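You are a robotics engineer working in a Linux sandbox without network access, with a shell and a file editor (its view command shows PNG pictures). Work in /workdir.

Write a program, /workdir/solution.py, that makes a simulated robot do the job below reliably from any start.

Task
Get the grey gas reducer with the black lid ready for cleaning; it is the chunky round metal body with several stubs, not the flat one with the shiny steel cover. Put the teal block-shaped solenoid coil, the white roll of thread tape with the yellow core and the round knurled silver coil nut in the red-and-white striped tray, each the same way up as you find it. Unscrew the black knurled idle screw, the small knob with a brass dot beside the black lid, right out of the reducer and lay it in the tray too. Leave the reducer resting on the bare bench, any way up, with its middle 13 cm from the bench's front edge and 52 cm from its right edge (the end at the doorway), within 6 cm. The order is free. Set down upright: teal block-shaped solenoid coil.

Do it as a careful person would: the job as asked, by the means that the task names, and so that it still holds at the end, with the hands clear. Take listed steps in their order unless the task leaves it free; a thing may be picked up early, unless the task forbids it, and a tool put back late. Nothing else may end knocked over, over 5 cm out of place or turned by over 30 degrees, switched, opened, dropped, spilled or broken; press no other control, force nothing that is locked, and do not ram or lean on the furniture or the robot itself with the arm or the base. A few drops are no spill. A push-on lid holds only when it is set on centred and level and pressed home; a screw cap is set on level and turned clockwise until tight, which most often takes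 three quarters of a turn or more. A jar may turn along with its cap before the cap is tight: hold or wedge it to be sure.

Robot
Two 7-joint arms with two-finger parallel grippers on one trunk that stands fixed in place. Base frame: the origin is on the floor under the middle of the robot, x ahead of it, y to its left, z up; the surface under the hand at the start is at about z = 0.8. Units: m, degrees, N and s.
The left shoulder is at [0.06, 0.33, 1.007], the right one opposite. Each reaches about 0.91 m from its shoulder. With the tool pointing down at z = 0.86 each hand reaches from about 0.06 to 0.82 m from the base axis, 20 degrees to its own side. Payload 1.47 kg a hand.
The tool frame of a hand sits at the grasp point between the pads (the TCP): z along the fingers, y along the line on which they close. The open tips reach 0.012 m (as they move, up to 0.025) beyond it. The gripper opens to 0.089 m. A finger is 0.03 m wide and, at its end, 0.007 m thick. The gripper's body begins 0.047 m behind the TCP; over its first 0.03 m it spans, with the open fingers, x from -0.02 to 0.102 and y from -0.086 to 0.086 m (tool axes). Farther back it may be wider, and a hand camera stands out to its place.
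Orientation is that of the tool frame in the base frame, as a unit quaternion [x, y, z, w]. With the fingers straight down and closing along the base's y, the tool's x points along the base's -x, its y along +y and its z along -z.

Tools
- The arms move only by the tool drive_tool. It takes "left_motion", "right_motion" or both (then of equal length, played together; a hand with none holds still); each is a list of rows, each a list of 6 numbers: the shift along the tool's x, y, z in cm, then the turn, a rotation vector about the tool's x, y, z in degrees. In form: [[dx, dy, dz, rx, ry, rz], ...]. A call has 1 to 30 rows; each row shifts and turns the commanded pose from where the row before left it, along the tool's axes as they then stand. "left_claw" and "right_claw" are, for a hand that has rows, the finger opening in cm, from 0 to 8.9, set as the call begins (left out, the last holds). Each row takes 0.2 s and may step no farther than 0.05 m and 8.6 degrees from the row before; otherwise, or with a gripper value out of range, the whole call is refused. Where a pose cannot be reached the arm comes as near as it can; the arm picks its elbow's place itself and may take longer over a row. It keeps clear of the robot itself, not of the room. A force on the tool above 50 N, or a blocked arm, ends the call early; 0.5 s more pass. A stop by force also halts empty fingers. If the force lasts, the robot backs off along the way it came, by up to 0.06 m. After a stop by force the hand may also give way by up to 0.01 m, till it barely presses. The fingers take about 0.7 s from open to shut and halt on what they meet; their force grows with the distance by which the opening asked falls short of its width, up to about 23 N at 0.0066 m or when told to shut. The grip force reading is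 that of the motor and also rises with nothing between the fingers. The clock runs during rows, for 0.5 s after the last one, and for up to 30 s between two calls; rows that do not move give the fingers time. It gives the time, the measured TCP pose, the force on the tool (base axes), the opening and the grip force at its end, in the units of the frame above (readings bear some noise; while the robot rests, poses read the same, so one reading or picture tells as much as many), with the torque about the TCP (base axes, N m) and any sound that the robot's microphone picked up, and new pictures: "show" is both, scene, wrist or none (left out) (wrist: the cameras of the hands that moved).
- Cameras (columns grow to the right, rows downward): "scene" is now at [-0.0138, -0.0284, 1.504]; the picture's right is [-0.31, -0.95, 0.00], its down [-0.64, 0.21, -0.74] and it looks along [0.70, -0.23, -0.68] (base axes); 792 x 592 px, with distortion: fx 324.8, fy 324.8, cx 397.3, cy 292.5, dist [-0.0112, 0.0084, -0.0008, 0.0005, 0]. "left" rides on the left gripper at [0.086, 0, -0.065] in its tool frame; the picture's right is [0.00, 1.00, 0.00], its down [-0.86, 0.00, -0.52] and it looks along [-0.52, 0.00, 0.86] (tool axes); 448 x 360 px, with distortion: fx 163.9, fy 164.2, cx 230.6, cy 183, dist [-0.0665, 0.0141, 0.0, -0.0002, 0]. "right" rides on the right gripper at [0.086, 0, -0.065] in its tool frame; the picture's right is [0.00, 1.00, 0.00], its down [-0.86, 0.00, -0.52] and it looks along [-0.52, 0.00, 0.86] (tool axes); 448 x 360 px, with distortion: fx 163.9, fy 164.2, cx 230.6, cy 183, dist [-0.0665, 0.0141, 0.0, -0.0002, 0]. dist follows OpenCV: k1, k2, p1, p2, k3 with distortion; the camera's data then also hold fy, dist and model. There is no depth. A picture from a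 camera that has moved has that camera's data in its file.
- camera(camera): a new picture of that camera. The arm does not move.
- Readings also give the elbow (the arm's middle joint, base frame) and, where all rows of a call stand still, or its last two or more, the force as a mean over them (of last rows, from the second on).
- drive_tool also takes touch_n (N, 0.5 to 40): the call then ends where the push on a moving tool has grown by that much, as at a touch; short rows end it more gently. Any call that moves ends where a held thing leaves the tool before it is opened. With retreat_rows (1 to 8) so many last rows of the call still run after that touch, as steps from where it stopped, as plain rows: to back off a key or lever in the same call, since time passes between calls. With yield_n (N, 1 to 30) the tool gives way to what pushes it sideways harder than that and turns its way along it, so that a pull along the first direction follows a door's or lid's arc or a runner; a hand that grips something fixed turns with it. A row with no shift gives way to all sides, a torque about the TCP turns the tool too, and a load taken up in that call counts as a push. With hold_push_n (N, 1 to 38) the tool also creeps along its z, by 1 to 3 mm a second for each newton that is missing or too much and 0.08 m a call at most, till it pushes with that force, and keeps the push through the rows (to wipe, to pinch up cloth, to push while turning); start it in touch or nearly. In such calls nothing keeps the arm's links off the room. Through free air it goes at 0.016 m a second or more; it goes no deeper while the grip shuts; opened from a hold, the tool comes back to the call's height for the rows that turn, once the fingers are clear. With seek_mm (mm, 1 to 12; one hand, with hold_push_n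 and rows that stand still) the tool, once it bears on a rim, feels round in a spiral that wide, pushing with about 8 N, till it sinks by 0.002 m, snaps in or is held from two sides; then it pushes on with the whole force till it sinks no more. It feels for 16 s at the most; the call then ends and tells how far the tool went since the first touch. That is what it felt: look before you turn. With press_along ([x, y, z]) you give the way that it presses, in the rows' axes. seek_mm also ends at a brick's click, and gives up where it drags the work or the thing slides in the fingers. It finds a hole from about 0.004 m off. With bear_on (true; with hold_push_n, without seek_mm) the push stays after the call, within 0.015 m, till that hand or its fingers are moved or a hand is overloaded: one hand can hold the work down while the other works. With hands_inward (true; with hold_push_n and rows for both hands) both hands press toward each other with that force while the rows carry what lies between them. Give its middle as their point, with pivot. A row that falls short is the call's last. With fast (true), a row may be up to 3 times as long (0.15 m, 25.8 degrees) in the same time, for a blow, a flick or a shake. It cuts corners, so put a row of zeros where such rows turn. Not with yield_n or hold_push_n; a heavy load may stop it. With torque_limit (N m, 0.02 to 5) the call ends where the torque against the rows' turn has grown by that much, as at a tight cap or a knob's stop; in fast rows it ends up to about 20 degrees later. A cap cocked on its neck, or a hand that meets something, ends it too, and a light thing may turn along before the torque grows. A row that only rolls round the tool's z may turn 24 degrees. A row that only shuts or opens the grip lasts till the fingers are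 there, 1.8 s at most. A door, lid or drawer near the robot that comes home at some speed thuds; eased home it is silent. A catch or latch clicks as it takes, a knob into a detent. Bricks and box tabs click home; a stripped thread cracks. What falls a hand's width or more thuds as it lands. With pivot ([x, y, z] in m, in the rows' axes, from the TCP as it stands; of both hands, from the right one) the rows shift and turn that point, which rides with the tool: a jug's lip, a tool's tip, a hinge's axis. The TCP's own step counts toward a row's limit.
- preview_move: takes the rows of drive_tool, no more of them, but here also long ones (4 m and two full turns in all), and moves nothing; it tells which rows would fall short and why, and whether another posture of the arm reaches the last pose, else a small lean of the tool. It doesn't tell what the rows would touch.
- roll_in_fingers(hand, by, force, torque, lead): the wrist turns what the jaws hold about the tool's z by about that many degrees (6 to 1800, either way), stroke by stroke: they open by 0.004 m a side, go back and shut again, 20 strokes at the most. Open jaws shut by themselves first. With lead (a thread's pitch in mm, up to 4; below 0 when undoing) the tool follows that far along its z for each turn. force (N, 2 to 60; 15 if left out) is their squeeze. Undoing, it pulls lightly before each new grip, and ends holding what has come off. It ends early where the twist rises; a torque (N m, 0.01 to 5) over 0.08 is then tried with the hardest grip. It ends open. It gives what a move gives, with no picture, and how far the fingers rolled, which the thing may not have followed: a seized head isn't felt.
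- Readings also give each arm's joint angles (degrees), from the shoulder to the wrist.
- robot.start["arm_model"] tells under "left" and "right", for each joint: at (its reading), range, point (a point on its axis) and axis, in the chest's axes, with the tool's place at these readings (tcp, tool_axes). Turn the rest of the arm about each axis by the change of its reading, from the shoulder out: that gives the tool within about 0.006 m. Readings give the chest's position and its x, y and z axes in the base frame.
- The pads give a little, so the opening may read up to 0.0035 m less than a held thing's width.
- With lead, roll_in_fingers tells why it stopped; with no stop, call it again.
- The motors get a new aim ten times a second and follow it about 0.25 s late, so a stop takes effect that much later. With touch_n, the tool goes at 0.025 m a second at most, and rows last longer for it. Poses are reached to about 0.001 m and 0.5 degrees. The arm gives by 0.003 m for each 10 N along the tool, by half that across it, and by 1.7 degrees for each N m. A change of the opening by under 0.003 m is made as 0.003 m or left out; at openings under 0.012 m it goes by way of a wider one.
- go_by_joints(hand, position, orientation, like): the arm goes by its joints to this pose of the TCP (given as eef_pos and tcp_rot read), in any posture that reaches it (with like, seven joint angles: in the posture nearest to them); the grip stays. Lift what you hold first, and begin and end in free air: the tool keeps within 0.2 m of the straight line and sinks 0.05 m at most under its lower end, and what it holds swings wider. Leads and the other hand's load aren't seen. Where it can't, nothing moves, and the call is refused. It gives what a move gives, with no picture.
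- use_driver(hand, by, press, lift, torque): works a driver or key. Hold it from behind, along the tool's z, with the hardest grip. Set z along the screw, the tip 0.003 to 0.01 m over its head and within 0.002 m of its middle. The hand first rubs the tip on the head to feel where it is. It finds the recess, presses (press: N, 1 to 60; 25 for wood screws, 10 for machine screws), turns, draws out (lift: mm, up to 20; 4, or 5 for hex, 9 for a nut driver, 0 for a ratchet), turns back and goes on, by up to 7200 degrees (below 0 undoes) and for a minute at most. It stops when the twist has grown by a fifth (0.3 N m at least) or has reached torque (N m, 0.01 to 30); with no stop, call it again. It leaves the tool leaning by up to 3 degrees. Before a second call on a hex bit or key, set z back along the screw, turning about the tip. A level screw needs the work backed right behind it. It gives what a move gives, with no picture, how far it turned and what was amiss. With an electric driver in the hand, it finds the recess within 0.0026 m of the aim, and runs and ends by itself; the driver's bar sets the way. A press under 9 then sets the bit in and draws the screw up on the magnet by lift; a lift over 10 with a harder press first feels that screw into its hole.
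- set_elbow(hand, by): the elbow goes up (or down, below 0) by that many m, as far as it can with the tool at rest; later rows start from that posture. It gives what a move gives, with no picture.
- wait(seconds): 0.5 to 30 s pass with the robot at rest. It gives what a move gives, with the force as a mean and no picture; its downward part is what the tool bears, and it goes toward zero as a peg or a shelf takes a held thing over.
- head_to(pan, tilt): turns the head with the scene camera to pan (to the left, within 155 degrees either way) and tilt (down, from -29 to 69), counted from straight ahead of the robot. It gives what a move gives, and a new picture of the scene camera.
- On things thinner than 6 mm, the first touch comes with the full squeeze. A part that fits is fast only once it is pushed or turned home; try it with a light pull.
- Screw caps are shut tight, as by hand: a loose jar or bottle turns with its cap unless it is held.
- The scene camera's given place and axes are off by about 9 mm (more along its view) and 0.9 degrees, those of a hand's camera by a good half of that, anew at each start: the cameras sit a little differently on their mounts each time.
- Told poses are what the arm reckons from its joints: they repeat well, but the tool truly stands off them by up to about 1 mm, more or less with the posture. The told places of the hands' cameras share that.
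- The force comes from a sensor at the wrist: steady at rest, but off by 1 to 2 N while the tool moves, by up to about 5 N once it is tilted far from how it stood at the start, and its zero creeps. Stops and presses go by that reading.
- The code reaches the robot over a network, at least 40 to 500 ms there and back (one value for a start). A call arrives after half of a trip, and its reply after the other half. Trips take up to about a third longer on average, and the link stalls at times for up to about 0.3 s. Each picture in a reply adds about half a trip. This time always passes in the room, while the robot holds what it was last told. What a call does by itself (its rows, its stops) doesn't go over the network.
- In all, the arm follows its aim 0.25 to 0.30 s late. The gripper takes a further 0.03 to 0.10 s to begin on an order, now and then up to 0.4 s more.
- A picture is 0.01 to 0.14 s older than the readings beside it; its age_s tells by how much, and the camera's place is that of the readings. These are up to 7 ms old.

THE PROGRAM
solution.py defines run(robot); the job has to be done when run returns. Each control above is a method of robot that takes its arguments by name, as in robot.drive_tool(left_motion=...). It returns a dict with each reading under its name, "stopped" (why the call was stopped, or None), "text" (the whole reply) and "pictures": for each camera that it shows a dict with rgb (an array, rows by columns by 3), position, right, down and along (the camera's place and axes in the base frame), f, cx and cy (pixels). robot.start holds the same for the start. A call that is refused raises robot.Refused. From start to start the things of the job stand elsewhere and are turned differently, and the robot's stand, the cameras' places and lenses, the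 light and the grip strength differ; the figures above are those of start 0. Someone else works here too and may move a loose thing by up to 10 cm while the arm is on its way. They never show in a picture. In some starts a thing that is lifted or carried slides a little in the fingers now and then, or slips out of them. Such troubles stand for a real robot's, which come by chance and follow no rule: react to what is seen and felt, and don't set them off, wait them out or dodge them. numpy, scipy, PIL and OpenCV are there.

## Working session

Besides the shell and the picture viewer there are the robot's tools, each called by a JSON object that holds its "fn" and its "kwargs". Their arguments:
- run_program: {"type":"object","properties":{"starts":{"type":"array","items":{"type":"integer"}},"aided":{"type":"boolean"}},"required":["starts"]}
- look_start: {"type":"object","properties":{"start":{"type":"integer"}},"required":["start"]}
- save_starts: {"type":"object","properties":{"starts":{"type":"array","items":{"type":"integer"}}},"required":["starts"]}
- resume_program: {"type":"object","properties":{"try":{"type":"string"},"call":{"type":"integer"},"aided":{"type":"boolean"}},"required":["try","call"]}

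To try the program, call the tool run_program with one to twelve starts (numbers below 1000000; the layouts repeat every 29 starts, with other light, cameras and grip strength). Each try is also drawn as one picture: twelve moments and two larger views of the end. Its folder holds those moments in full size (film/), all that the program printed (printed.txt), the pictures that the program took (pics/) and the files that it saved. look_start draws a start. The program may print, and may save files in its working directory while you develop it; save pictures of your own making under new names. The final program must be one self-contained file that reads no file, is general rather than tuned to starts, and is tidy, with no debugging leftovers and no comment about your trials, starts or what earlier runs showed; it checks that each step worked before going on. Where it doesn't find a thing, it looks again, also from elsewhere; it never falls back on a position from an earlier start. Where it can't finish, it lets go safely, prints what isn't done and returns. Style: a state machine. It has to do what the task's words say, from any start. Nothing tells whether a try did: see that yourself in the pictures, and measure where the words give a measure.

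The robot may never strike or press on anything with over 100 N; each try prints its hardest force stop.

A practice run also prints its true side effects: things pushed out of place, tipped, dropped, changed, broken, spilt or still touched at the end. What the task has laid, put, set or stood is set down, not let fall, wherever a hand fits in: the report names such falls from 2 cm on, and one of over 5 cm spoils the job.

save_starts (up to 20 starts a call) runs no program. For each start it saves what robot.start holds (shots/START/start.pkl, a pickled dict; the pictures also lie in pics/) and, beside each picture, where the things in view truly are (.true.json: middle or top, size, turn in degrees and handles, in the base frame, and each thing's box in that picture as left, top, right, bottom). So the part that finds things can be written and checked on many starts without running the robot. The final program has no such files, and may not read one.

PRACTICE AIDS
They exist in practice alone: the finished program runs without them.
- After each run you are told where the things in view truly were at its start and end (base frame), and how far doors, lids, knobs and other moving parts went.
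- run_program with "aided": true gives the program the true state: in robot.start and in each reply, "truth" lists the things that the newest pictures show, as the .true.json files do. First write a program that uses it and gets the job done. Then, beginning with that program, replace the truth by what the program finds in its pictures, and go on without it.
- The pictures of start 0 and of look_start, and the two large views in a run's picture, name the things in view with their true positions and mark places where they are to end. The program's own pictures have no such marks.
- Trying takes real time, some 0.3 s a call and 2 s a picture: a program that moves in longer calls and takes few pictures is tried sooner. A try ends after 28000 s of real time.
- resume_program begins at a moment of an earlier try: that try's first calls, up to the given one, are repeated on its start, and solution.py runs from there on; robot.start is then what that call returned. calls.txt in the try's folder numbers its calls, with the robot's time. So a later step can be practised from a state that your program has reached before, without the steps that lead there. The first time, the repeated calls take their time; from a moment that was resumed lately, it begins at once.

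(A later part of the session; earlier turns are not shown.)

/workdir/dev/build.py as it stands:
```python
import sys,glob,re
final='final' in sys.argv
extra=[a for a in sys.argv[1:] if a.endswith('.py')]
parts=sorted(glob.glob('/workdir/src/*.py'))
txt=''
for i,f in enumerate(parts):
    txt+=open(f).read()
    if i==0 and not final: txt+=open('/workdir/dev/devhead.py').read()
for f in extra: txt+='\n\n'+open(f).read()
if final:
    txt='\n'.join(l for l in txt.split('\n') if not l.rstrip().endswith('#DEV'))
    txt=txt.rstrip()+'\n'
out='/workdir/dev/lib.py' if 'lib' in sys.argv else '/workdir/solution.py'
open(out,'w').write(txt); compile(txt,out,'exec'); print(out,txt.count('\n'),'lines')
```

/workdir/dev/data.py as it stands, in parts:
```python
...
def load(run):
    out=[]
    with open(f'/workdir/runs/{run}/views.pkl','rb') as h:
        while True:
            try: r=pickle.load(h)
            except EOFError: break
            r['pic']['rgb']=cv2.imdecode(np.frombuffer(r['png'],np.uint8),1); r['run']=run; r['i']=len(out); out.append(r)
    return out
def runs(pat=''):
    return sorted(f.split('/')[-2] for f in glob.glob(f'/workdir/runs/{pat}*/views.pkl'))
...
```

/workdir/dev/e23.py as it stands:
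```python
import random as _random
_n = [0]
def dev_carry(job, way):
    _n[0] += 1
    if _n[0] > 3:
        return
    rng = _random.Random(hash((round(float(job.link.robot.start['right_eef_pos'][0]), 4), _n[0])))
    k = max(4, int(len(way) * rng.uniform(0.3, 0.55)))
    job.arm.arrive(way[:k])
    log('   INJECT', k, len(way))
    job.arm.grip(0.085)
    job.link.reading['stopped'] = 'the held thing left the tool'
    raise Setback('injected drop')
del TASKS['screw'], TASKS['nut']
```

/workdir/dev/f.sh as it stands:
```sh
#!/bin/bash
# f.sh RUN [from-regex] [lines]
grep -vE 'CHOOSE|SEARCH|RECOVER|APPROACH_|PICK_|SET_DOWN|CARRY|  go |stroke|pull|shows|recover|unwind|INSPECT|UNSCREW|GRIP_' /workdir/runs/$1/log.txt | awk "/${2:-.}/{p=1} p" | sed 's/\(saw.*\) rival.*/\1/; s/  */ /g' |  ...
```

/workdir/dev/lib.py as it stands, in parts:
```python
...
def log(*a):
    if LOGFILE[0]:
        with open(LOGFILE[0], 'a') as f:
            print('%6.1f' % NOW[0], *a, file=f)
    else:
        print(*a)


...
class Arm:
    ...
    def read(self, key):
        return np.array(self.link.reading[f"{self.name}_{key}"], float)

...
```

{"fn": "run_program", "kwargs": {"starts": [30,35,18,34], "aided": true}}

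```text
start 30: the program ran to its end; ended at 358 s after 154 calls; force stops 0; side effects: none; picture: runs/026_start30/film.png
truly, at the start (base frame, m): teal solenoid coil middle [0.645, -0.002, 0.825], turned -125.0 degrees; striped card tray top [0.46, -0.07, 0.802], turned -90.0 degrees; thread tape spool middle [0.62, 0.134, 0.813], turned -114.0 degrees; knurled coil nut middle [0.705, -0.06, 0.811], turned -90.0 degrees; black-lidded gas reducer middle [0.783, 0.082, 0.857], turned 168.0 degrees; bench front strip top [0.46, 0.28, 0.8], turned -90.0 degrees; striped card tray middle [0.46, -0.07, 0.81], turned -90.0 degrees; black knurled idle screw middle [0.707, 0.069, 0.912], turned 168.0 degrees; hex key middle [0.625, -0.131, 0.807], turned -88.0 degrees
truly, at the end (base frame, m): teal solenoid coil middle [0.463, -0.12, 0.824], turned -180.0 degrees; striped card tray top [0.46, -0.07, 0.802], turned -90.0 degrees; thread tape spool middle [0.462, -0.07, 0.812], turned -86.0 degrees; knurled coil nut middle [0.705, -0.06, 0.811], turned -90.0 degrees; black-lidded gas reducer middle [0.463, 0.172, 0.852], turned -178.0 degrees; bench front strip top [0.46, 0.28, 0.8], turned -90.0 degrees; cotton waste wad middle [0.672, 0.758, 0.82]
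truly, parts that move: pliers jaw turns from 0 (shut) to 32 (open) degrees: 0 at the start, 0 to 0 on the way, 0 at the end

start 35: the program ran to its end; ended at 331 s after 148 calls; force stops 0; side effects: none; picture: runs/026_start35/film.png
truly, at the start (base frame, m): teal solenoid coil middle [0.545, -0.102, 0.825], turned -125.0 degrees; striped card tray top [0.36, -0.17, 0.802], turned -90.0 degrees; thread tape spool middle [0.524, 0.076, 0.813], turned 95.0 degrees; knurled coil nut middle [0.605, -0.16, 0.811], turned -90.0 degrees; black-lidded gas reducer middle [0.683, -0.018, 0.857], turned 168.0 degrees; bench front strip top [0.36, 0.18, 0.8], turned -90.0 degrees; striped card tray middle [0.36, -0.17, 0.81], turned -90.0 degrees; black knurled idle screw middle [0.607, -0.031, 0.912], turned 168.0 degrees; hex key middle [0.525, -0.231, 0.807], turned -88.0 degrees; green screwdriver middle [0.562, -0.316, 0.817], turned -107.0 degrees; 19 mm spanner middle [0.655, -0.288, 0.809], turned -87.0 degrees
truly, at the end (base frame, m): teal solenoid coil middle [0.36, -0.219, 0.824], turned -90.0 degrees; striped card tray top [0.36, -0.17, 0.802], turned -90.0 degrees; thread tape spool middle [0.366, -0.168, 0.812], turned 101.0 degrees; knurled coil nut middle [0.605, -0.16, 0.811], turned -90.0 degrees; black-lidded gas reducer middle [0.365, 0.075, 0.852], turned -178.0 degrees; bench front strip top [0.36, 0.18, 0.8], turned -90.0 degrees; cotton waste wad middle [0.572, 0.658, 0.82]; probe rod middle [0.734, 0.675, 0.806], slid to -0.0 (shut -0.085, open 0.0); blue jar lid middle [0.705, -0.412, 0.813], turned -90.0 degrees
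truly, parts that move: probe rod slides from -85 (shut) to 0 (open) mm: -0 at the start, -0 to -0 on the way, -0 at the end; pliers jaw turns from 0 (shut) to 32 (open) degrees: 0 at the start, 0 to 0 on the way, 0 at the end

start 18: the program ran to its end; ended at 308 s after 139 calls; force stops 0; side effects: none; picture: runs/026_start18/film.png
truly, at the start (base frame, m): teal solenoid coil middle [0.545, -0.052, 0.825], turned -125.0 degrees; striped card tray top [0.36, -0.12, 0.802], turned -90.0 degrees; thread tape spool middle [0.529, 0.044, 0.813], turned -4.0 degrees; knurled coil nut middle [0.605, -0.11, 0.811], turned -90.0 degrees; black-lidded gas reducer middle [0.683, 0.032, 0.857], turned 168.0 degrees; bench front strip top [0.36, 0.23, 0.8], turned -90.0 degrees; black knurled idle screw middle [0.607, 0.019, 0.912], turned 168.0 degrees; striped card tray middle [0.36, -0.12, 0.81], turned -90.0 degrees; hex key middle [0.525, -0.181, 0.807], turned -88.0 degrees; green screwdriver middle [0.562, -0.266, 0.817], turned -107.0 degrees
truly, at the end (base frame, m): teal solenoid coil middle [0.364, -0.166, 0.824], turned -180.0 degrees; striped card tray top [0.36, -0.12, 0.802], turned -90.0 degrees; thread tape spool middle [0.363, -0.117, 0.812], turned -5.0 degrees; knurled coil nut middle [0.605, -0.11, 0.811], turned -90.0 degrees; black-lidded gas reducer middle [0.364, 0.12, 0.852], turned -178.0 degrees; bench front strip top [0.36, 0.23, 0.8], turned -90.0 degrees; cotton waste wad middle [0.572, 0.708, 0.82]; floral cloth middle [0.668, 0.378, 0.804], its own corners [[0.484, 0.584, 0.801], [0.499, 0.17, 0.801], [0.843, 0.17, 0.801], [0.827, 0.594, 0.801]], 84% lying open; probe rod middle [0.734, 0.725, 0.806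], slid to -0.0 (shut -0.085, open 0.0)
truly, parts that move: probe rod slides from -85 (shut) to 0 (open) mm: -0 at the start, -0 to -0 on the way, -0 at the end; pliers jaw turns from 0 (shut) to 32 (open) degrees: 0 at the start, 0 to 0 on the way, 0 at the end

start 34: the program ran to its end; ended at 405 s after 181 calls; force stops 0; side effects: none; picture: runs/026_start34/film.png
truly, at the start (base frame, m): teal solenoid coil middle [0.595, -0.102, 0.825], turned -125.0 degrees; striped card tray top [0.41, -0.17, 0.802], turned -90.0 degrees; thread tape spool middle [0.571, 0.049, 0.813], turned -84.0 degrees; knurled coil nut middle [0.655, -0.16, 0.811], turned -90.0 degrees; black-lidded gas reducer middle [0.733, -0.018, 0.857], turned 168.0 degrees; bench front strip top [0.41, 0.18, 0.8], turned -90.0 degrees; striped card tray middle [0.41, -0.17, 0.81], turned -90.0 degrees; black knurled idle screw middle [0.657, -0.031, 0.912], turned 168.0 degrees; hex key middle [0.575, -0.231, 0.807], turned -88.0 degrees; green screwdriver middle [0.612, -0.316, 0.817], turned -107.0 degrees
truly, at the end (base frame, m): teal solenoid coil middle [0.413, -0.22, 0.824], turned -180.0 degrees; striped card tray top [0.41, -0.17, 0.802], turned -90.0 degrees; thread tape spool middle [0.413, -0.169, 0.812], turned -78.0 degrees; knurled coil nut middle [0.655, -0.16, 0.811], turned -90.0 degrees; black-lidded gas reducer middle [0.41, 0.07, 0.852], turned -177.0 degrees; bench front strip top [0.41, 0.18, 0.8], turned -90.0 degrees; cotton waste wad middle [0.622, 0.658, 0.82]
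truly, parts that move: pliers jaw turns from 0 (shut) to 32 (open) degrees: 0 at the start, 0 to 0 on the way, 0 at the end
```

```bash
cd /workdir; for s in 30 35 18 34; do echo == $s; dev/f.sh 026_start$s 'short' 60 | grep -E "SETBACK|missed|~|saw reducer [34]|short|POST" | sed 's/~ reducer.*->/~/' | cut -c1-90; done
```

```text
== 30
 254.0 short 0.7 0.5 [ 2. 0.4 -2. ] [ -5. 75. 57.6 54.4 4. 37.1 -166.6]
 260.5 ~ [0.758, 0.094, 0.864] 152.0 56
 260.5 ~ screw [0.708, 0.069, 0.912] 168.0 61 -> [0.68, 0.108, 0.914] 152.0 56
 260.5 SETBACK stopped in row 9 (right hand): the held thing left the tool; the commanded 
 262.9 ~ [0.761, 0.087, 0.857] 152.0 61
 262.9 ~ screw [0.68, 0.108, 0.914] 152.0 56 -> [0.684, 0.095, 0.912] 152.0 61
 265.2 ~ screw [0.684, 0.095, 0.912] 152.0 61 -> [0.685, 0.088, 0.912] 154.0 61
 273.8 saw reducer 3 views 0.75/164 err [-1.3 -0.9 -1.5] yaw 0.5 tilt 60/61
 284.5 saw reducer 3 views 0.77/152 err [-1.7 0. -0.1] yaw 1.0 tilt 61/61 
 286.6 saw reducer 4 views 0.77/195 err [-1.4 -0.1 -0.1] yaw 0.6 tilt 61/61 
 295.3 short 0.5 0.5 [ 2. -0.1 -2.9] [ -11.5 67.7 58.1 79.5 -0.3 9.8 -153.2]
 306.4 ~ [0.473, 0.168, 0.874] -180.0 61
 306.4 ~ screw [0.686, 0.086, 0.912] 155.0 61 -> [0.401, 0.139, 0.928] -180.0 61
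 307.5 ~ [0.461, 0.171, 0.874] -179.0 61
 307.5 ~ screw [0.401, 0.139, 0.928] -180.0 61 -> [0.39, 0.141, 0.928] -179.0 61
 310.5 ~ [0.462, 0.172, 0.853] -178.0 61
 310.5 ~ screw [0.39, 0.141, 0.928] -179.0 61 -> [0.392, 0.141, 0.907] -178.0 61
 327.0 saw reducer 3 views 0.73/162 err [-0.6 -1.7 -0.9] yaw -0.0 tilt 60/61 
== 35
 259.1 short 1.6 0.2 [ 0. -0.4 0.5] [ -40.6 73.1 74.2 100.8 -17.9 23.6 -156.8]
 269.4 ~ [0.398, 0.064, 0.87] -180.0 60
 269.4 ~ screw [0.608, -0.032, 0.912] 168.0 61 -> [0.326, 0.035, 0.924] -180.0 61
 271.1 ~ [0.364, 0.074, 0.871] -178.0 61
 271.1 ~ screw [0.326, 0.035, 0.924] -180.0 61 -> [0.293, 0.043, 0.924] -178.0 61
 273.6 ~ [0.365, 0.077, 0.856] -178.0 58
 273.6 ~ screw [0.293, 0.043, 0.924] -178.0 61 -> [0.294, 0.048, 0.91] -178.0 58
 302.5 saw reducer 3 views 0.69/150 err [-0.7 0.5 -0.9] yaw 0.7 tilt 61/61 
== 18
 236.1 short 0.9 0.1 [ 0.5 0.2 -0.5] [ -32.3 70.7 71.2 97.3 -14. 20.3 -156.6]
 246.8 ~ [0.397, 0.11, 0.873] -180.0 61
 246.8 ~ screw [0.608, 0.018, 0.912] 169.0 61 -> [0.325, 0.08, 0.926] -180.0 61
 248.1 ~ [0.364, 0.119, 0.874] -178.0 61
 248.1 ~ screw [0.325, 0.08, 0.926] -180.0 61 -> [0.293, 0.088, 0.927] -178.0 61
 250.9 ~ [0.364, 0.12, 0.853] -178.0 61
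 250.9 ~ screw [0.293, 0.088, 0.927] -178.0 61 -> [0.293, 0.088, 0.907] -178.0 61
 278.8 saw reducer 3 views 0.72/156 err [-0.7 0.1 -0.2] yaw 0.9 tilt 60/61 
== 34
 249.6 short 0.7 0.4 [-0.2 -0.1 -1.7] [ -32.7 74.4 71.8 85.7 -12.5 30.7 -161.9]
 255.2 ~ [0.73, -0.011, 0.865] 166.0 55
 255.2 ~ screw [0.657, -0.03, 0.912] 168.0 61 -> [0.654, -0.017, 0.92] 166.0 55
 255.2 SETBACK stopped in row 6 (right hand): the held thing left the tool; the commanded 
 257.6 ~ [0.73, -0.018, 0.857] 166.0 61
 257.6 ~ screw [0.654, -0.017, 0.92] 166.0 55 -> [0.654, -0.029, 0.912] 166.0 61
 259.8 ~ [0.729, -0.024, 0.857] 166.0 61
 259.8 ~ screw [0.654, -0.029, 0.912] 166.0 61 -> [0.652, -0.035, 0.912] 166.0 61
 269.1 saw reducer 3 views 0.72/160 err [-0.1 -1.8 -0.6] yaw 0.7 tilt 61/61
 278.2 saw reducer 3 views 0.74/149 err [-0.3 -1.9 -0.3] yaw 0.5 tilt 60/61 
 280.3 saw reducer 4 views 0.72/184 err [-0.2 -1.5 -0.2] yaw 0.5 tilt 61/61 
 287.7 short 0.9 0.4 [ 0.4 -0.8 -1.7] [ -34.8 74. 72.1 89.3 -15. 27.7 -159.4]
 293.3 ~ [0.723, -0.019, 0.864] 163.0 56
 293.3 ~ screw [0.652, -0.035, 0.912] 166.0 61 -> [0.645, -0.02, 0.917] 163.0 56
 293.3 SETBACK stopped in row 6 (right hand): the held thing left the tool; the commanded 
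 295.8 ~ [0.724, -0.025, 0.858] 163.0 61
 295.8 ~ screw [0.645, -0.02, 0.917] 163.0 56 -> [0.647, -0.031, 0.912] 163.0 61
 297.9 ~ screw [0.647, -0.031, 0.912] 163.0 61 -> [0.648, -0.037, 0.912] 163.0 61
 305.8 saw reducer 3 views 0.71/160 err [ 0.6 -2.1 -0.8] yaw 0.9 tilt 60/61
 315.8 saw reducer 3 views 0.75/149 err [ 0.2 -1.9 -0.4] yaw 0.8 tilt 60/61 
 318.0 saw reducer 4 views 0.73/186 err [ 1.1 -1.4 -0.5] yaw 0.6 tilt 61/61 
 325.3 short 0.7 0.3 [-0.1 -0.9 -1.5] [ -37.1 73.4 72.1 93.9 -15.6 22.7 -157.4]
 335.9 ~ [0.443, 0.058, 0.87] -179.0 60
 335.9 ~ screw [0.648, -0.038, 0.912] 164.0 61 -> [0.373, 0.028, 0.925] -179.0 60
 337.4 ~ [0.409, 0.069, 0.87] -177.0 60
 337.4 ~ screw [0.373, 0.028, 0.925] -179.0 60 -> [0.339, 0.036, 0.926] -177.0 60
 340.2 ~ [0.41, 0.071, 0.853] -177.0 61
 340.2 ~ screw [0.339, 0.036, 0.926] -177.0 60 -> [0.34, 0.038, 0.907] -177.0 61
 369.1 saw reducer 3 views 0.72/157 err [ 0.3 -0.9 -0.8] yaw 1.3 tilt 60/61 
```

```bash
cd /workdir/dev; python3 - <<'E'
from data import *
for run in runs('025')+runs('022')+runs('018'):
    r=load(run); g=[x['reading']['right_grip_force'] for x in r if 'carry' in x['chain']]
    L=open(f'../runs/{run}/log.txt').read()
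    tl=re.findall(r'~ reducer .*-> \[.*\] (\S+) (\d+)',L)
    print(run,np.round(g,1),'slips',L.count('SETBACK stopped in'),L.count('SETBACK the reducer has'),tl[:1], re.findall(r'down True \[.*?\] \[(.*?)\] 0.07',L))
E
```

```text
025_start29 [24.6 26.4 22.7 20.7] slips 0 0 [('-179.0', '61')] [' 3.1  2.4 -9.2']
025_start30 [24.8 26.7 22.5 21.8] slips 1 1 [('173.0', '52')] []
025_start31 [22.2 26.4 22.9 22.7] slips 2 1 [('173.0', '52')] []
025_start32 [26.3 25.2 27.3 19. ] slips 0 0 [('-179.0', '61')] ['-0.7  5.1 -8.4']
025_start33 [22.9 24.9 27.5] slips 2 0 [('170.0', '52')] ['-0.6 -0.5 -8.6']
025_start34 [24.6 24.  24.5 17.8] slips 0 1 [('172.0', '50')] []
025_start35 [26.9 27.1 22.9 23. ] slips 0 0 [('-180.0', '61')] ['  0.3  -0.4 -10.4']
025_start36 [27.9 26.3 27.7 22.8] slips 1 1 [('174.0', '48')] []
025_start37 [26.4 28.3 26.2 20.9] slips 0 0 [('-179.0', '61')] [' 1.5  0.9 -8.2']
025_start38 [27.4 26.9 22.6 20.7] slips 0 0 [('-179.0', '61')] ['  0.5   0.3 -10.5']
022_start10 [27.  24.9 27.9 22.3] slips 0 0 [('-179.0', '61')] [' 2.1  0.8 -6.9']
022_start15 [24.9 26.8 27.6 19.7] slips 0 0 [('-179.0', '61')] [' 2.6  0.9 -9.4']
022_start18 [26.1 25.3 27.5 24.2] slips 0 0 [('-178.0', '61')] ['  0.5   1.2 -10.2']
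022_start8 [23.8 22.5 19.9 22.1] slips 0 0 [('-180.0', '61')] ['-0.5  2.  -5.5']
018_start0 [22.7 22.5 21.3 19.4] slips 0 0 [('-179.0', '61')] [' 0.6  1.2 -8.1']
018_start1 [27.7 26.8 28.  19.4] slips 0 0 [('-180.0', '60')] [' 0.2 -0.9 -9.1']
018_start2 [25.6 25.5 22.3 23.1] slips 0 0 [('-180.0', '60')] [' 0.2 -2.2 -9.8']
018_start3 [27.3 27.3 22.8] slips 1 0 [('-179.0', '61')] ['-0.4  1.8 -8.4']
```

```bash
cd /workdir; sed -i "s/    _n\[0\] += 1/    if job.hold.name != 'reducer':\n        return\n    _n[0] += 1/; s/rng.uniform(0.3, 0.55)/rng.uniform(0.38, 0.6)/" dev/e23.py; python3 dev/build.py dev/e23.py
```

```text
/workdir/solution.py 1662 lines
```

{"fn": "run_program", "kwargs": {"starts": [26,27,28,39], "aided": true}}

```text
start 26: the program ran to its end; ended at 385 s after 183 calls; force stops 0; side effects: none; picture: runs/027_start26/film.png
truly, at the start (base frame, m): teal solenoid coil middle [0.645, -0.002, 0.825], turned -125.0 degrees; striped card tray top [0.46, -0.07, 0.802], turned -90.0 degrees; thread tape spool middle [0.626, 0.142, 0.813], turned 171.0 degrees; knurled coil nut middle [0.705, -0.06, 0.811], turned -90.0 degrees; black-lidded gas reducer middle [0.783, 0.082, 0.857], turned 168.0 degrees; bench front strip top [0.46, 0.28, 0.8], turned -90.0 degrees; striped card tray middle [0.46, -0.07, 0.81], turned -90.0 degrees; hex key middle [0.625, -0.131, 0.807], turned -88.0 degrees
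truly, at the end (base frame, m): teal solenoid coil middle [0.464, -0.114, 0.824], turned 179.0 degrees; striped card tray top [0.46, -0.07, 0.802], turned -90.0 degrees; thread tape spool middle [0.464, -0.068, 0.812], turned -55.0 degrees; knurled coil nut middle [0.705, -0.06, 0.811], turned -90.0 degrees; black-lidded gas reducer middle [0.473, 0.137, 0.852], turned 175.0 degrees; bench front strip top [0.46, 0.28, 0.8], turned -90.0 degrees; cotton waste wad middle [0.672, 0.758, 0.82]
truly, parts that move: pliers jaw turns from 0 (shut) to 32 (open) degrees: 0 at the start, 0 to 0 on the way, 0 at the end

start 27: the program ran to its end; ended at 388 s after 155 calls; force stops 0; side effects: none; picture: runs/027_start27/film.png
truly, at the start (base frame, m): teal solenoid coil middle [0.595, -0.052, 0.825], turned -125.0 degrees; striped card tray top [0.41, -0.12, 0.802], turned -90.0 degrees; thread tape spool middle [0.569, 0.125, 0.813], turned 106.0 degrees; knurled coil nut middle [0.655, -0.11, 0.811], turned -90.0 degrees; black-lidded gas reducer middle [0.733, 0.032, 0.857], turned 168.0 degrees; bench front strip top [0.41, 0.23, 0.8], turned -90.0 degrees; black knurled idle screw middle [0.657, 0.019, 0.912], turned 168.0 degrees; striped card tray middle [0.41, -0.12, 0.81], turned -90.0 degrees; hex key middle [0.575, -0.181, 0.807], turned -88.0 degrees
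truly, at the end (base frame, m): teal solenoid coil middle [0.411, -0.165, 0.824], turned -180.0 degrees; striped card tray top [0.41, -0.12, 0.802], turned -90.0 degrees; thread tape spool middle [0.411, -0.119, 0.812], turned 109.0 degrees; knurled coil nut middle [0.655, -0.11, 0.811], turned -90.0 degrees; black-lidded gas reducer middle [0.41, 0.12, 0.852], turned -177.0 degrees; bench front strip top [0.41, 0.23, 0.8], turned -90.0 degrees; cotton waste wad middle [0.622, 0.708, 0.82]
truly, parts that move: pliers jaw turns from 0 (shut) to 32 (open) degrees: 0 at the start, 0 to 0 on the way, 0 at the end

start 28: the program ran to its end; ended at 478 s after 186 calls; force stops 0; side effects: none; picture: runs/027_start28/film.png
truly, at the start (base frame, m): teal solenoid coil middle [0.595, -0.052, 0.825], turned -125.0 degrees; striped card tray top [0.41, -0.12, 0.802], turned -90.0 degrees; thread tape spool middle [0.582, 0.117, 0.813], turned -180.0 degrees; knurled coil nut middle [0.655, -0.11, 0.811], turned -90.0 degrees; black-lidded gas reducer middle [0.733, 0.032, 0.857], turned 168.0 degrees; bench front strip top [0.41, 0.23, 0.8], turned -90.0 degrees; striped card tray middle [0.41, -0.12, 0.81], turned -90.0 degrees; black knurled idle screw middle [0.657, 0.019, 0.912], turned 168.0 degrees; hex key middle [0.575, -0.181, 0.807], turned -88.0 degrees
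truly, at the end (base frame, m): teal solenoid coil middle [0.412, -0.17, 0.824], turned -180.0 degrees; striped card tray top [0.41, -0.12, 0.802], turned -90.0 degrees; thread tape spool middle [0.413, -0.12, 0.812], turned -59.0 degrees; knurled coil nut middle [0.655, -0.11, 0.811], turned -90.0 degrees; black-lidded gas reducer middle [0.413, 0.122, 0.852], turned -178.0 degrees; bench front strip top [0.41, 0.23, 0.8], turned -90.0 degrees; cotton waste wad middle [0.622, 0.708, 0.82]
truly, parts that move: pliers jaw turns from 0 (shut) to 32 (open) degrees: 0 at the start, 0 to 0 on the way, 0 at the end

start 39: the program ran to its end; ended at 288 s after 140 calls; force stops 0; side effects: none; picture: runs/027_start39/film.png
truly, at the start (base frame, m): teal solenoid coil middle [0.645, -0.002, 0.825], turned -125.0 degrees; striped card tray top [0.46, -0.07, 0.802], turned -90.0 degrees; thread tape spool middle [0.623, 0.074, 0.813], turned -2.0 degrees; knurled coil nut middle [0.705, -0.06, 0.811], turned -90.0 degrees; black-lidded gas reducer middle [0.783, 0.082, 0.857], turned 168.0 degrees; bench front strip top [0.46, 0.28, 0.8], turned -90.0 degrees; striped card tray middle [0.46, -0.07, 0.81], turned -90.0 degrees; black knurled idle screw middle [0.707, 0.069, 0.912], turned 168.0 degrees; hex key middle [0.625, -0.131, 0.807], turned -88.0 degrees; green screwdriver middle [0.662, -0.216, 0.817], turned -107.0 degrees
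truly, at the end (base frame, m): teal solenoid coil middle [0.462, -0.12, 0.824], turned -180.0 degrees; striped card tray top [0.46, -0.07, 0.802], turned -90.0 degrees; thread tape spool middle [0.462, -0.07, 0.812], turned 14.0 degrees; knurled coil nut middle [0.705, -0.06, 0.811], turned -90.0 degrees; black-lidded gas reducer middle [0.462, 0.17, 0.852], turned -177.0 degrees; bench front strip top [0.46, 0.28, 0.8], turned -90.0 degrees; cotton waste wad middle [0.672, 0.758, 0.82]
truly, parts that move: pliers jaw turns from 0 (shut) to 32 (open) degrees: 0 at the start, 0 to 0 on the way, 0 at the end
```

```bash
cd /workdir; for s in 26 27 28 39; do echo == $s; dev/f.sh 027_start$s 'short' 160 | grep -E "SETBACK|missed|~ red|saw reducer [3]|short|POST" | sed 's/~ reducer.*->/~/' | cut -c1-75 | awk '/ ~ /{last=$0; next} {if (last) print last; last=""; print}'; done
```

```text
== 26
 194.4 short 1.2 0.3 [-1.1 -0.1 -1.8] [ -3.7 75.4 56.6 52.3 4.7 38.4 -167.2
 200.6 ~ [0.766, 0.09, 0.866] 158.0 54
 200.6 SETBACK stopped in row 8 (right hand): the held thing left the tool;
 205.2 ~ [0.768, 0.076, 0.857] 158.0 61
 213.4 saw reducer 3 views 0.61/134 err [-0.6 0.5 -0.9] yaw 0.7 tilt 61/61
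 223.2 saw reducer 3 views 0.69/135 err [-0.7 0.7 -0.4] yaw 0.7 tilt 61/61 
 231.9 short 1.4 0.2 [-1.2 -0.5 -1.7] [ -12. 70.3 59.9 74.5 -1. 16.8 -157.5
 241.2 ~ [0.689, 0.097, 0.866] 165.0 54
 241.2 SETBACK injected drop
 246.2 ~ [0.681, 0.081, 0.857] 162.0 61
 254.8 saw reducer 3 views 0.64/148 err [-0.1 1.2 -0.9] yaw 0.9 tilt 61/61
 263.8 saw reducer 3 views 0.69/142 err [-0.9 1.3 -0.2] yaw 0.9 tilt 61/61 
 272.7 short 0.5 0.2 [-1.2 -0.3 -1.8] [ -23. 65.6 65.6 98. -5.6 7.9 -155.2]
 281.1 ~ [0.636, 0.096, 0.865] 166.0 55
 281.1 SETBACK injected drop
 286.2 ~ [0.624, 0.076, 0.856] 165.0 62
 293.8 saw reducer 3 views 0.65/163 err [-0. 0.9 -1. ] yaw 0.5 tilt 63/62
 302.9 saw reducer 3 views 0.70/152 err [-0. 0.4 -0.6] yaw 0.6 tilt 62/62 
 311.7 short 0.5 0.4 [-1.4 -0.5 -1.7] [ -30.7 65.2 68.5 113.1 -17.3 -1.1 -1
 320.2 ~ [0.476, 0.168, 0.873] 179.0 43
 320.2 SETBACK stopped in row 22 (right hand): the held thing left the tool
 324.8 ~ [0.473, 0.137, 0.852] 175.0 61
 347.3 saw reducer 3 views 0.64/160 err [ 0.3 1.3 -0.3] yaw 0.5 tilt 61/61
 357.1 saw reducer 3 views 0.68/150 err [ 0. 1.2 -0.4] yaw 0.5 tilt 61/61 
== 27
 121.8 short 0.6 0.2 [ 1.5 -0.5 -1.6] [ -24.6 72.8 68.3 81.9 -8.8 27.6 -161
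 132.7 ~ [0.594, 0.067, 0.864] 174.0 56
 132.7 SETBACK injected drop
 138.1 ~ [0.589, 0.05, 0.857] 171.0 61
 146.4 saw reducer 3 views 0.70/169 err [-0.3 -0.5 -0.8] yaw 0.8 tilt 61/61
 156.9 saw reducer 3 views 0.72/161 err [-1.6 -0.7 0.1] yaw 0.9 tilt 61/61 
 167.3 short 0.6 0.5 [ 1.4 -0.5 -1.5] [ -39.7 67.8 74.1 116.7 -16.8 11.3 -1
 176.3 ~ [0.544, 0.063, 0.867] 173.0 53
 176.3 SETBACK injected drop
 181.6 ~ [0.547, 0.045, 0.856] -179.0 62
 203.9 saw reducer 3 views 0.69/172 err [-0.9 -0.1 -1. ] yaw 0.4 tilt 62/62
 227.6 saw reducer 3 views 0.71/165 err [-0.5 -0.2 -1.1] yaw 0.4 tilt 62/62
 237.2 short 0.8 0.3 [ 1.4 -0.7 -1.3] [ -45.8 74.6 77.6 121.5 -29.2 16.9 -1
 245.8 ~ [0.525, 0.052, 0.866] -176.0 51
 245.8 SETBACK injected drop
 251.1 ~ [0.52, 0.031, 0.855] 180.0 60
 275.5 saw reducer 3 views 0.68/173 err [-0.9 -0.2 -0.7] yaw 0.8 tilt 60/60
 299.8 saw reducer 3 views 0.69/159 err [-1. -1.2 -1.3] yaw 0.4 tilt 59/60 
 309.4 short 1.1 0.2 [ 1.7 -0.9 -1.2] [ -49.3 67.7 77.1 129.6 -27.6 11.8 -1
 321.0 ~ [0.41, 0.121, 0.853] -177.0 61
 351.3 saw reducer 3 views 0.69/154 err [-0.3 -0.5 -0.3] yaw 0.1 tilt 61/61
== 28
 209.7 short 0.5 0.3 [-0.2 0.2 0.6] [ -24.3 72.9 68.4 81.4 -8.4 28.2 -161.3
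 218.1 ~ [0.573, 0.075, 0.87] 175.0 61
 220.1 SETBACK injected drop
 224.6 ~ [0.568, 0.06, 0.856] 176.0 62
 247.1 saw reducer 3 views 0.68/169 err [-0.6 2.3 0.2] yaw 0.5 tilt 63/62
 257.4 saw reducer 3 views 0.71/166 err [0.3 1.7 0.4] yaw 0.4 tilt 62/62 
 267.3 short 0.2 0.2 [-0.3 0.3 0.8] [ -40.8 71.8 74.9 119.5 -26.2 9.5 -154.
 277.0 ~ [0.51, 0.078, 0.865] 178.0 51
 277.0 SETBACK injected drop
 282.2 ~ [0.506, 0.057, 0.853] 174.0 60
 306.7 saw reducer 3 views 0.69/173 err [ 0.4 1.3 -0.2] yaw 0.6 tilt 61/60
 330.2 saw reducer 3 views 0.71/159 err [ 0.2 0.5 -0.2] yaw 0.3 tilt 60/60 
 340.1 short 0.8 0.3 [0.1 0.5 0.6] [ -43.9 62.4 75.1 132.1 -19.6 2.1 -150.6
 348.6 ~ [0.488, 0.066, 0.864] 176.0 52
 348.6 SETBACK injected drop
 353.9 ~ [0.483, 0.044, 0.852] 173.0 61
 376.7 saw reducer 3 views 0.70/173 err [-0.4 1.2 0.5] yaw 0.5 tilt 61/61
 388.9 saw reducer 3 views 0.71/157 err [-0.4 0.8 0.2] yaw 0.4 tilt 60/61 
 398.7 short 0.9 0.3 [-0.1 0.6 0.7] [ -47.5 60.9 75.7 138.1 -21.3 -1.4 -147
 409.6 ~ [0.413, 0.123, 0.853] -177.0 61
 440.2 saw reducer 3 views 0.69/154 err [0.2 0.8 0.3] yaw 0.5 tilt 61/61 
== 39
 116.1 short 1.4 0.2 [-0.2 0. 0.2] [ -4.8 76.4 59.2 52.6 2.3 38.7 -166.3]
 125.0 ~ [0.669, 0.107, 0.861] 173.0 58
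 125.0 SETBACK injected drop
 129.1 ~ [0.666, 0.097, 0.857] 171.0 61
 137.3 saw reducer 3 views 0.68/157 err [-0.2 0.1 -0.9] yaw 0.9 tilt 61/61
 145.8 saw reducer 3 views 0.73/144 err [-1.2 -0.1 0.2] yaw 0.9 tilt 61/61 
 154.4 short 0.9 0.3 [-0.5 -0.4 0.3] [ -23.3 70.3 69.3 93.1 -9.8 19.6 -158.
 162.8 ~ [0.622, 0.109, 0.864] 173.0 55
 162.8 SETBACK injected drop
 167.8 ~ [0.615, 0.091, 0.856] 173.0 62
 176.3 saw reducer 3 views 0.73/182 err [-0.5 0.1 -0.4] yaw 0.4 tilt 63/62
 186.2 saw reducer 3 views 0.74/166 err [-1.2 -0.3 -0.5] yaw 0.3 tilt 62/62
 196.5 short 0.7 0.3 [-0.7 -0.1 0.4] [ -31.2 70.6 72. 108.8 -20.3 9.2 -155.
 204.2 ~ [0.57, 0.108, 0.864] 178.0 53
 204.2 SETBACK injected drop
 208.5 ~ [0.564, 0.091, 0.855] 174.0 60
 216.3 saw reducer 3 views 0.71/178 err [-0.9 0.1 -0.7] yaw 1.4 tilt 60/60
 225.9 saw reducer 3 views 0.74/167 err [-0.9 1. -0.6] yaw 1.4 tilt 60/60 
 234.9 short 0.6 0.3 [-0.2 -0.1 0.8] [ -33.1 63.7 70.9 119.1 -21.8 3.5 -151
 245.5 ~ [0.462, 0.171, 0.853] -178.0 61
 260.1 saw reducer 3 views 0.73/160 err [-1.3 0.5 -0.3] yaw 0.3 tilt 61/61 
```

```bash
cd /workdir && ls && ls src dev && wc -l src/*.py && cat dev/build.py && ls runs | tail -20
```

```text
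dev
old
pics
runs
shots
solution.py
src
start0
dev:
aid.py
base.py
build.py
c9.pkl
cam.py
data.py
devhead.py
e1.py
e2.py
e20.py
e21.py
e22.py
e23.py
e3.py
e4.py
e5.py
e6.py
e7.py
e8.py
f.sh
kin.py
lib.py
logs.py
looks0.py
m.png
m2.png
model.py
mont.py
sub.py
t1.py
t10.py
t11.py
t12.py
t13.py
t14.out
t14.py
t15.py
t16.out
t16.py
t17.py
t18.out
t18.py
t19.py
t2.py
t20.py
t21.py
t22.py
t23.py
t24.py
t25.py
t26.py
t27.py
t28.py
t29.py
t3.py
t30.py
t4.py
t5.py
t6.py
t7.py
t8.py
t9.py
tab.py
tab2.py
tr.py
z.png

src:
00_head.py
05_things.py
10_arm.py
20_view.py
30_match.py
35_looks.py
40_plan.py
50_job.py
  136 src/00_head.py
  102 src/05_things.py
  272 src/10_arm.py
  102 src/20_view.py
  111 src/30_match.py
  153 src/35_looks.py
  190 src/40_plan.py
  475 src/50_job.py
 1541 total
import sys,glob,re
final='final' in sys.argv
extra=[a for a in sys.argv[1:] if a.endswith('.py')]
parts=sorted(glob.glob('/workdir/src/*.py'))
txt=''
for i,f in enumerate(parts):
    txt+=open(f).read()
    if i==0 and not final: txt+=open('/workdir/dev/devhead.py').read()
for f in extra: txt+='\n\n'+open(f).read()
if final:
    txt='\n'.join(l for l in txt.split('\n') if not l.rstrip().endswith('#DEV'))
    txt=txt.rstrip()+'\n'
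out='/workdir/dev/lib.py' if 'lib' in sys.argv else '/workdir/solution.py'
open(out,'w').write(txt); compile(txt,out,'exec'); print(out,txt.count('\n'),'lines')
024_start24
024_start25
025_start29
025_start30
025_start31
025_start32
025_start33
025_start34
025_start35
025_start36
025_start37
025_start38
026_start18
026_start30
026_start34
026_start35
027_start26
027_start27
027_start28
027_start39
```

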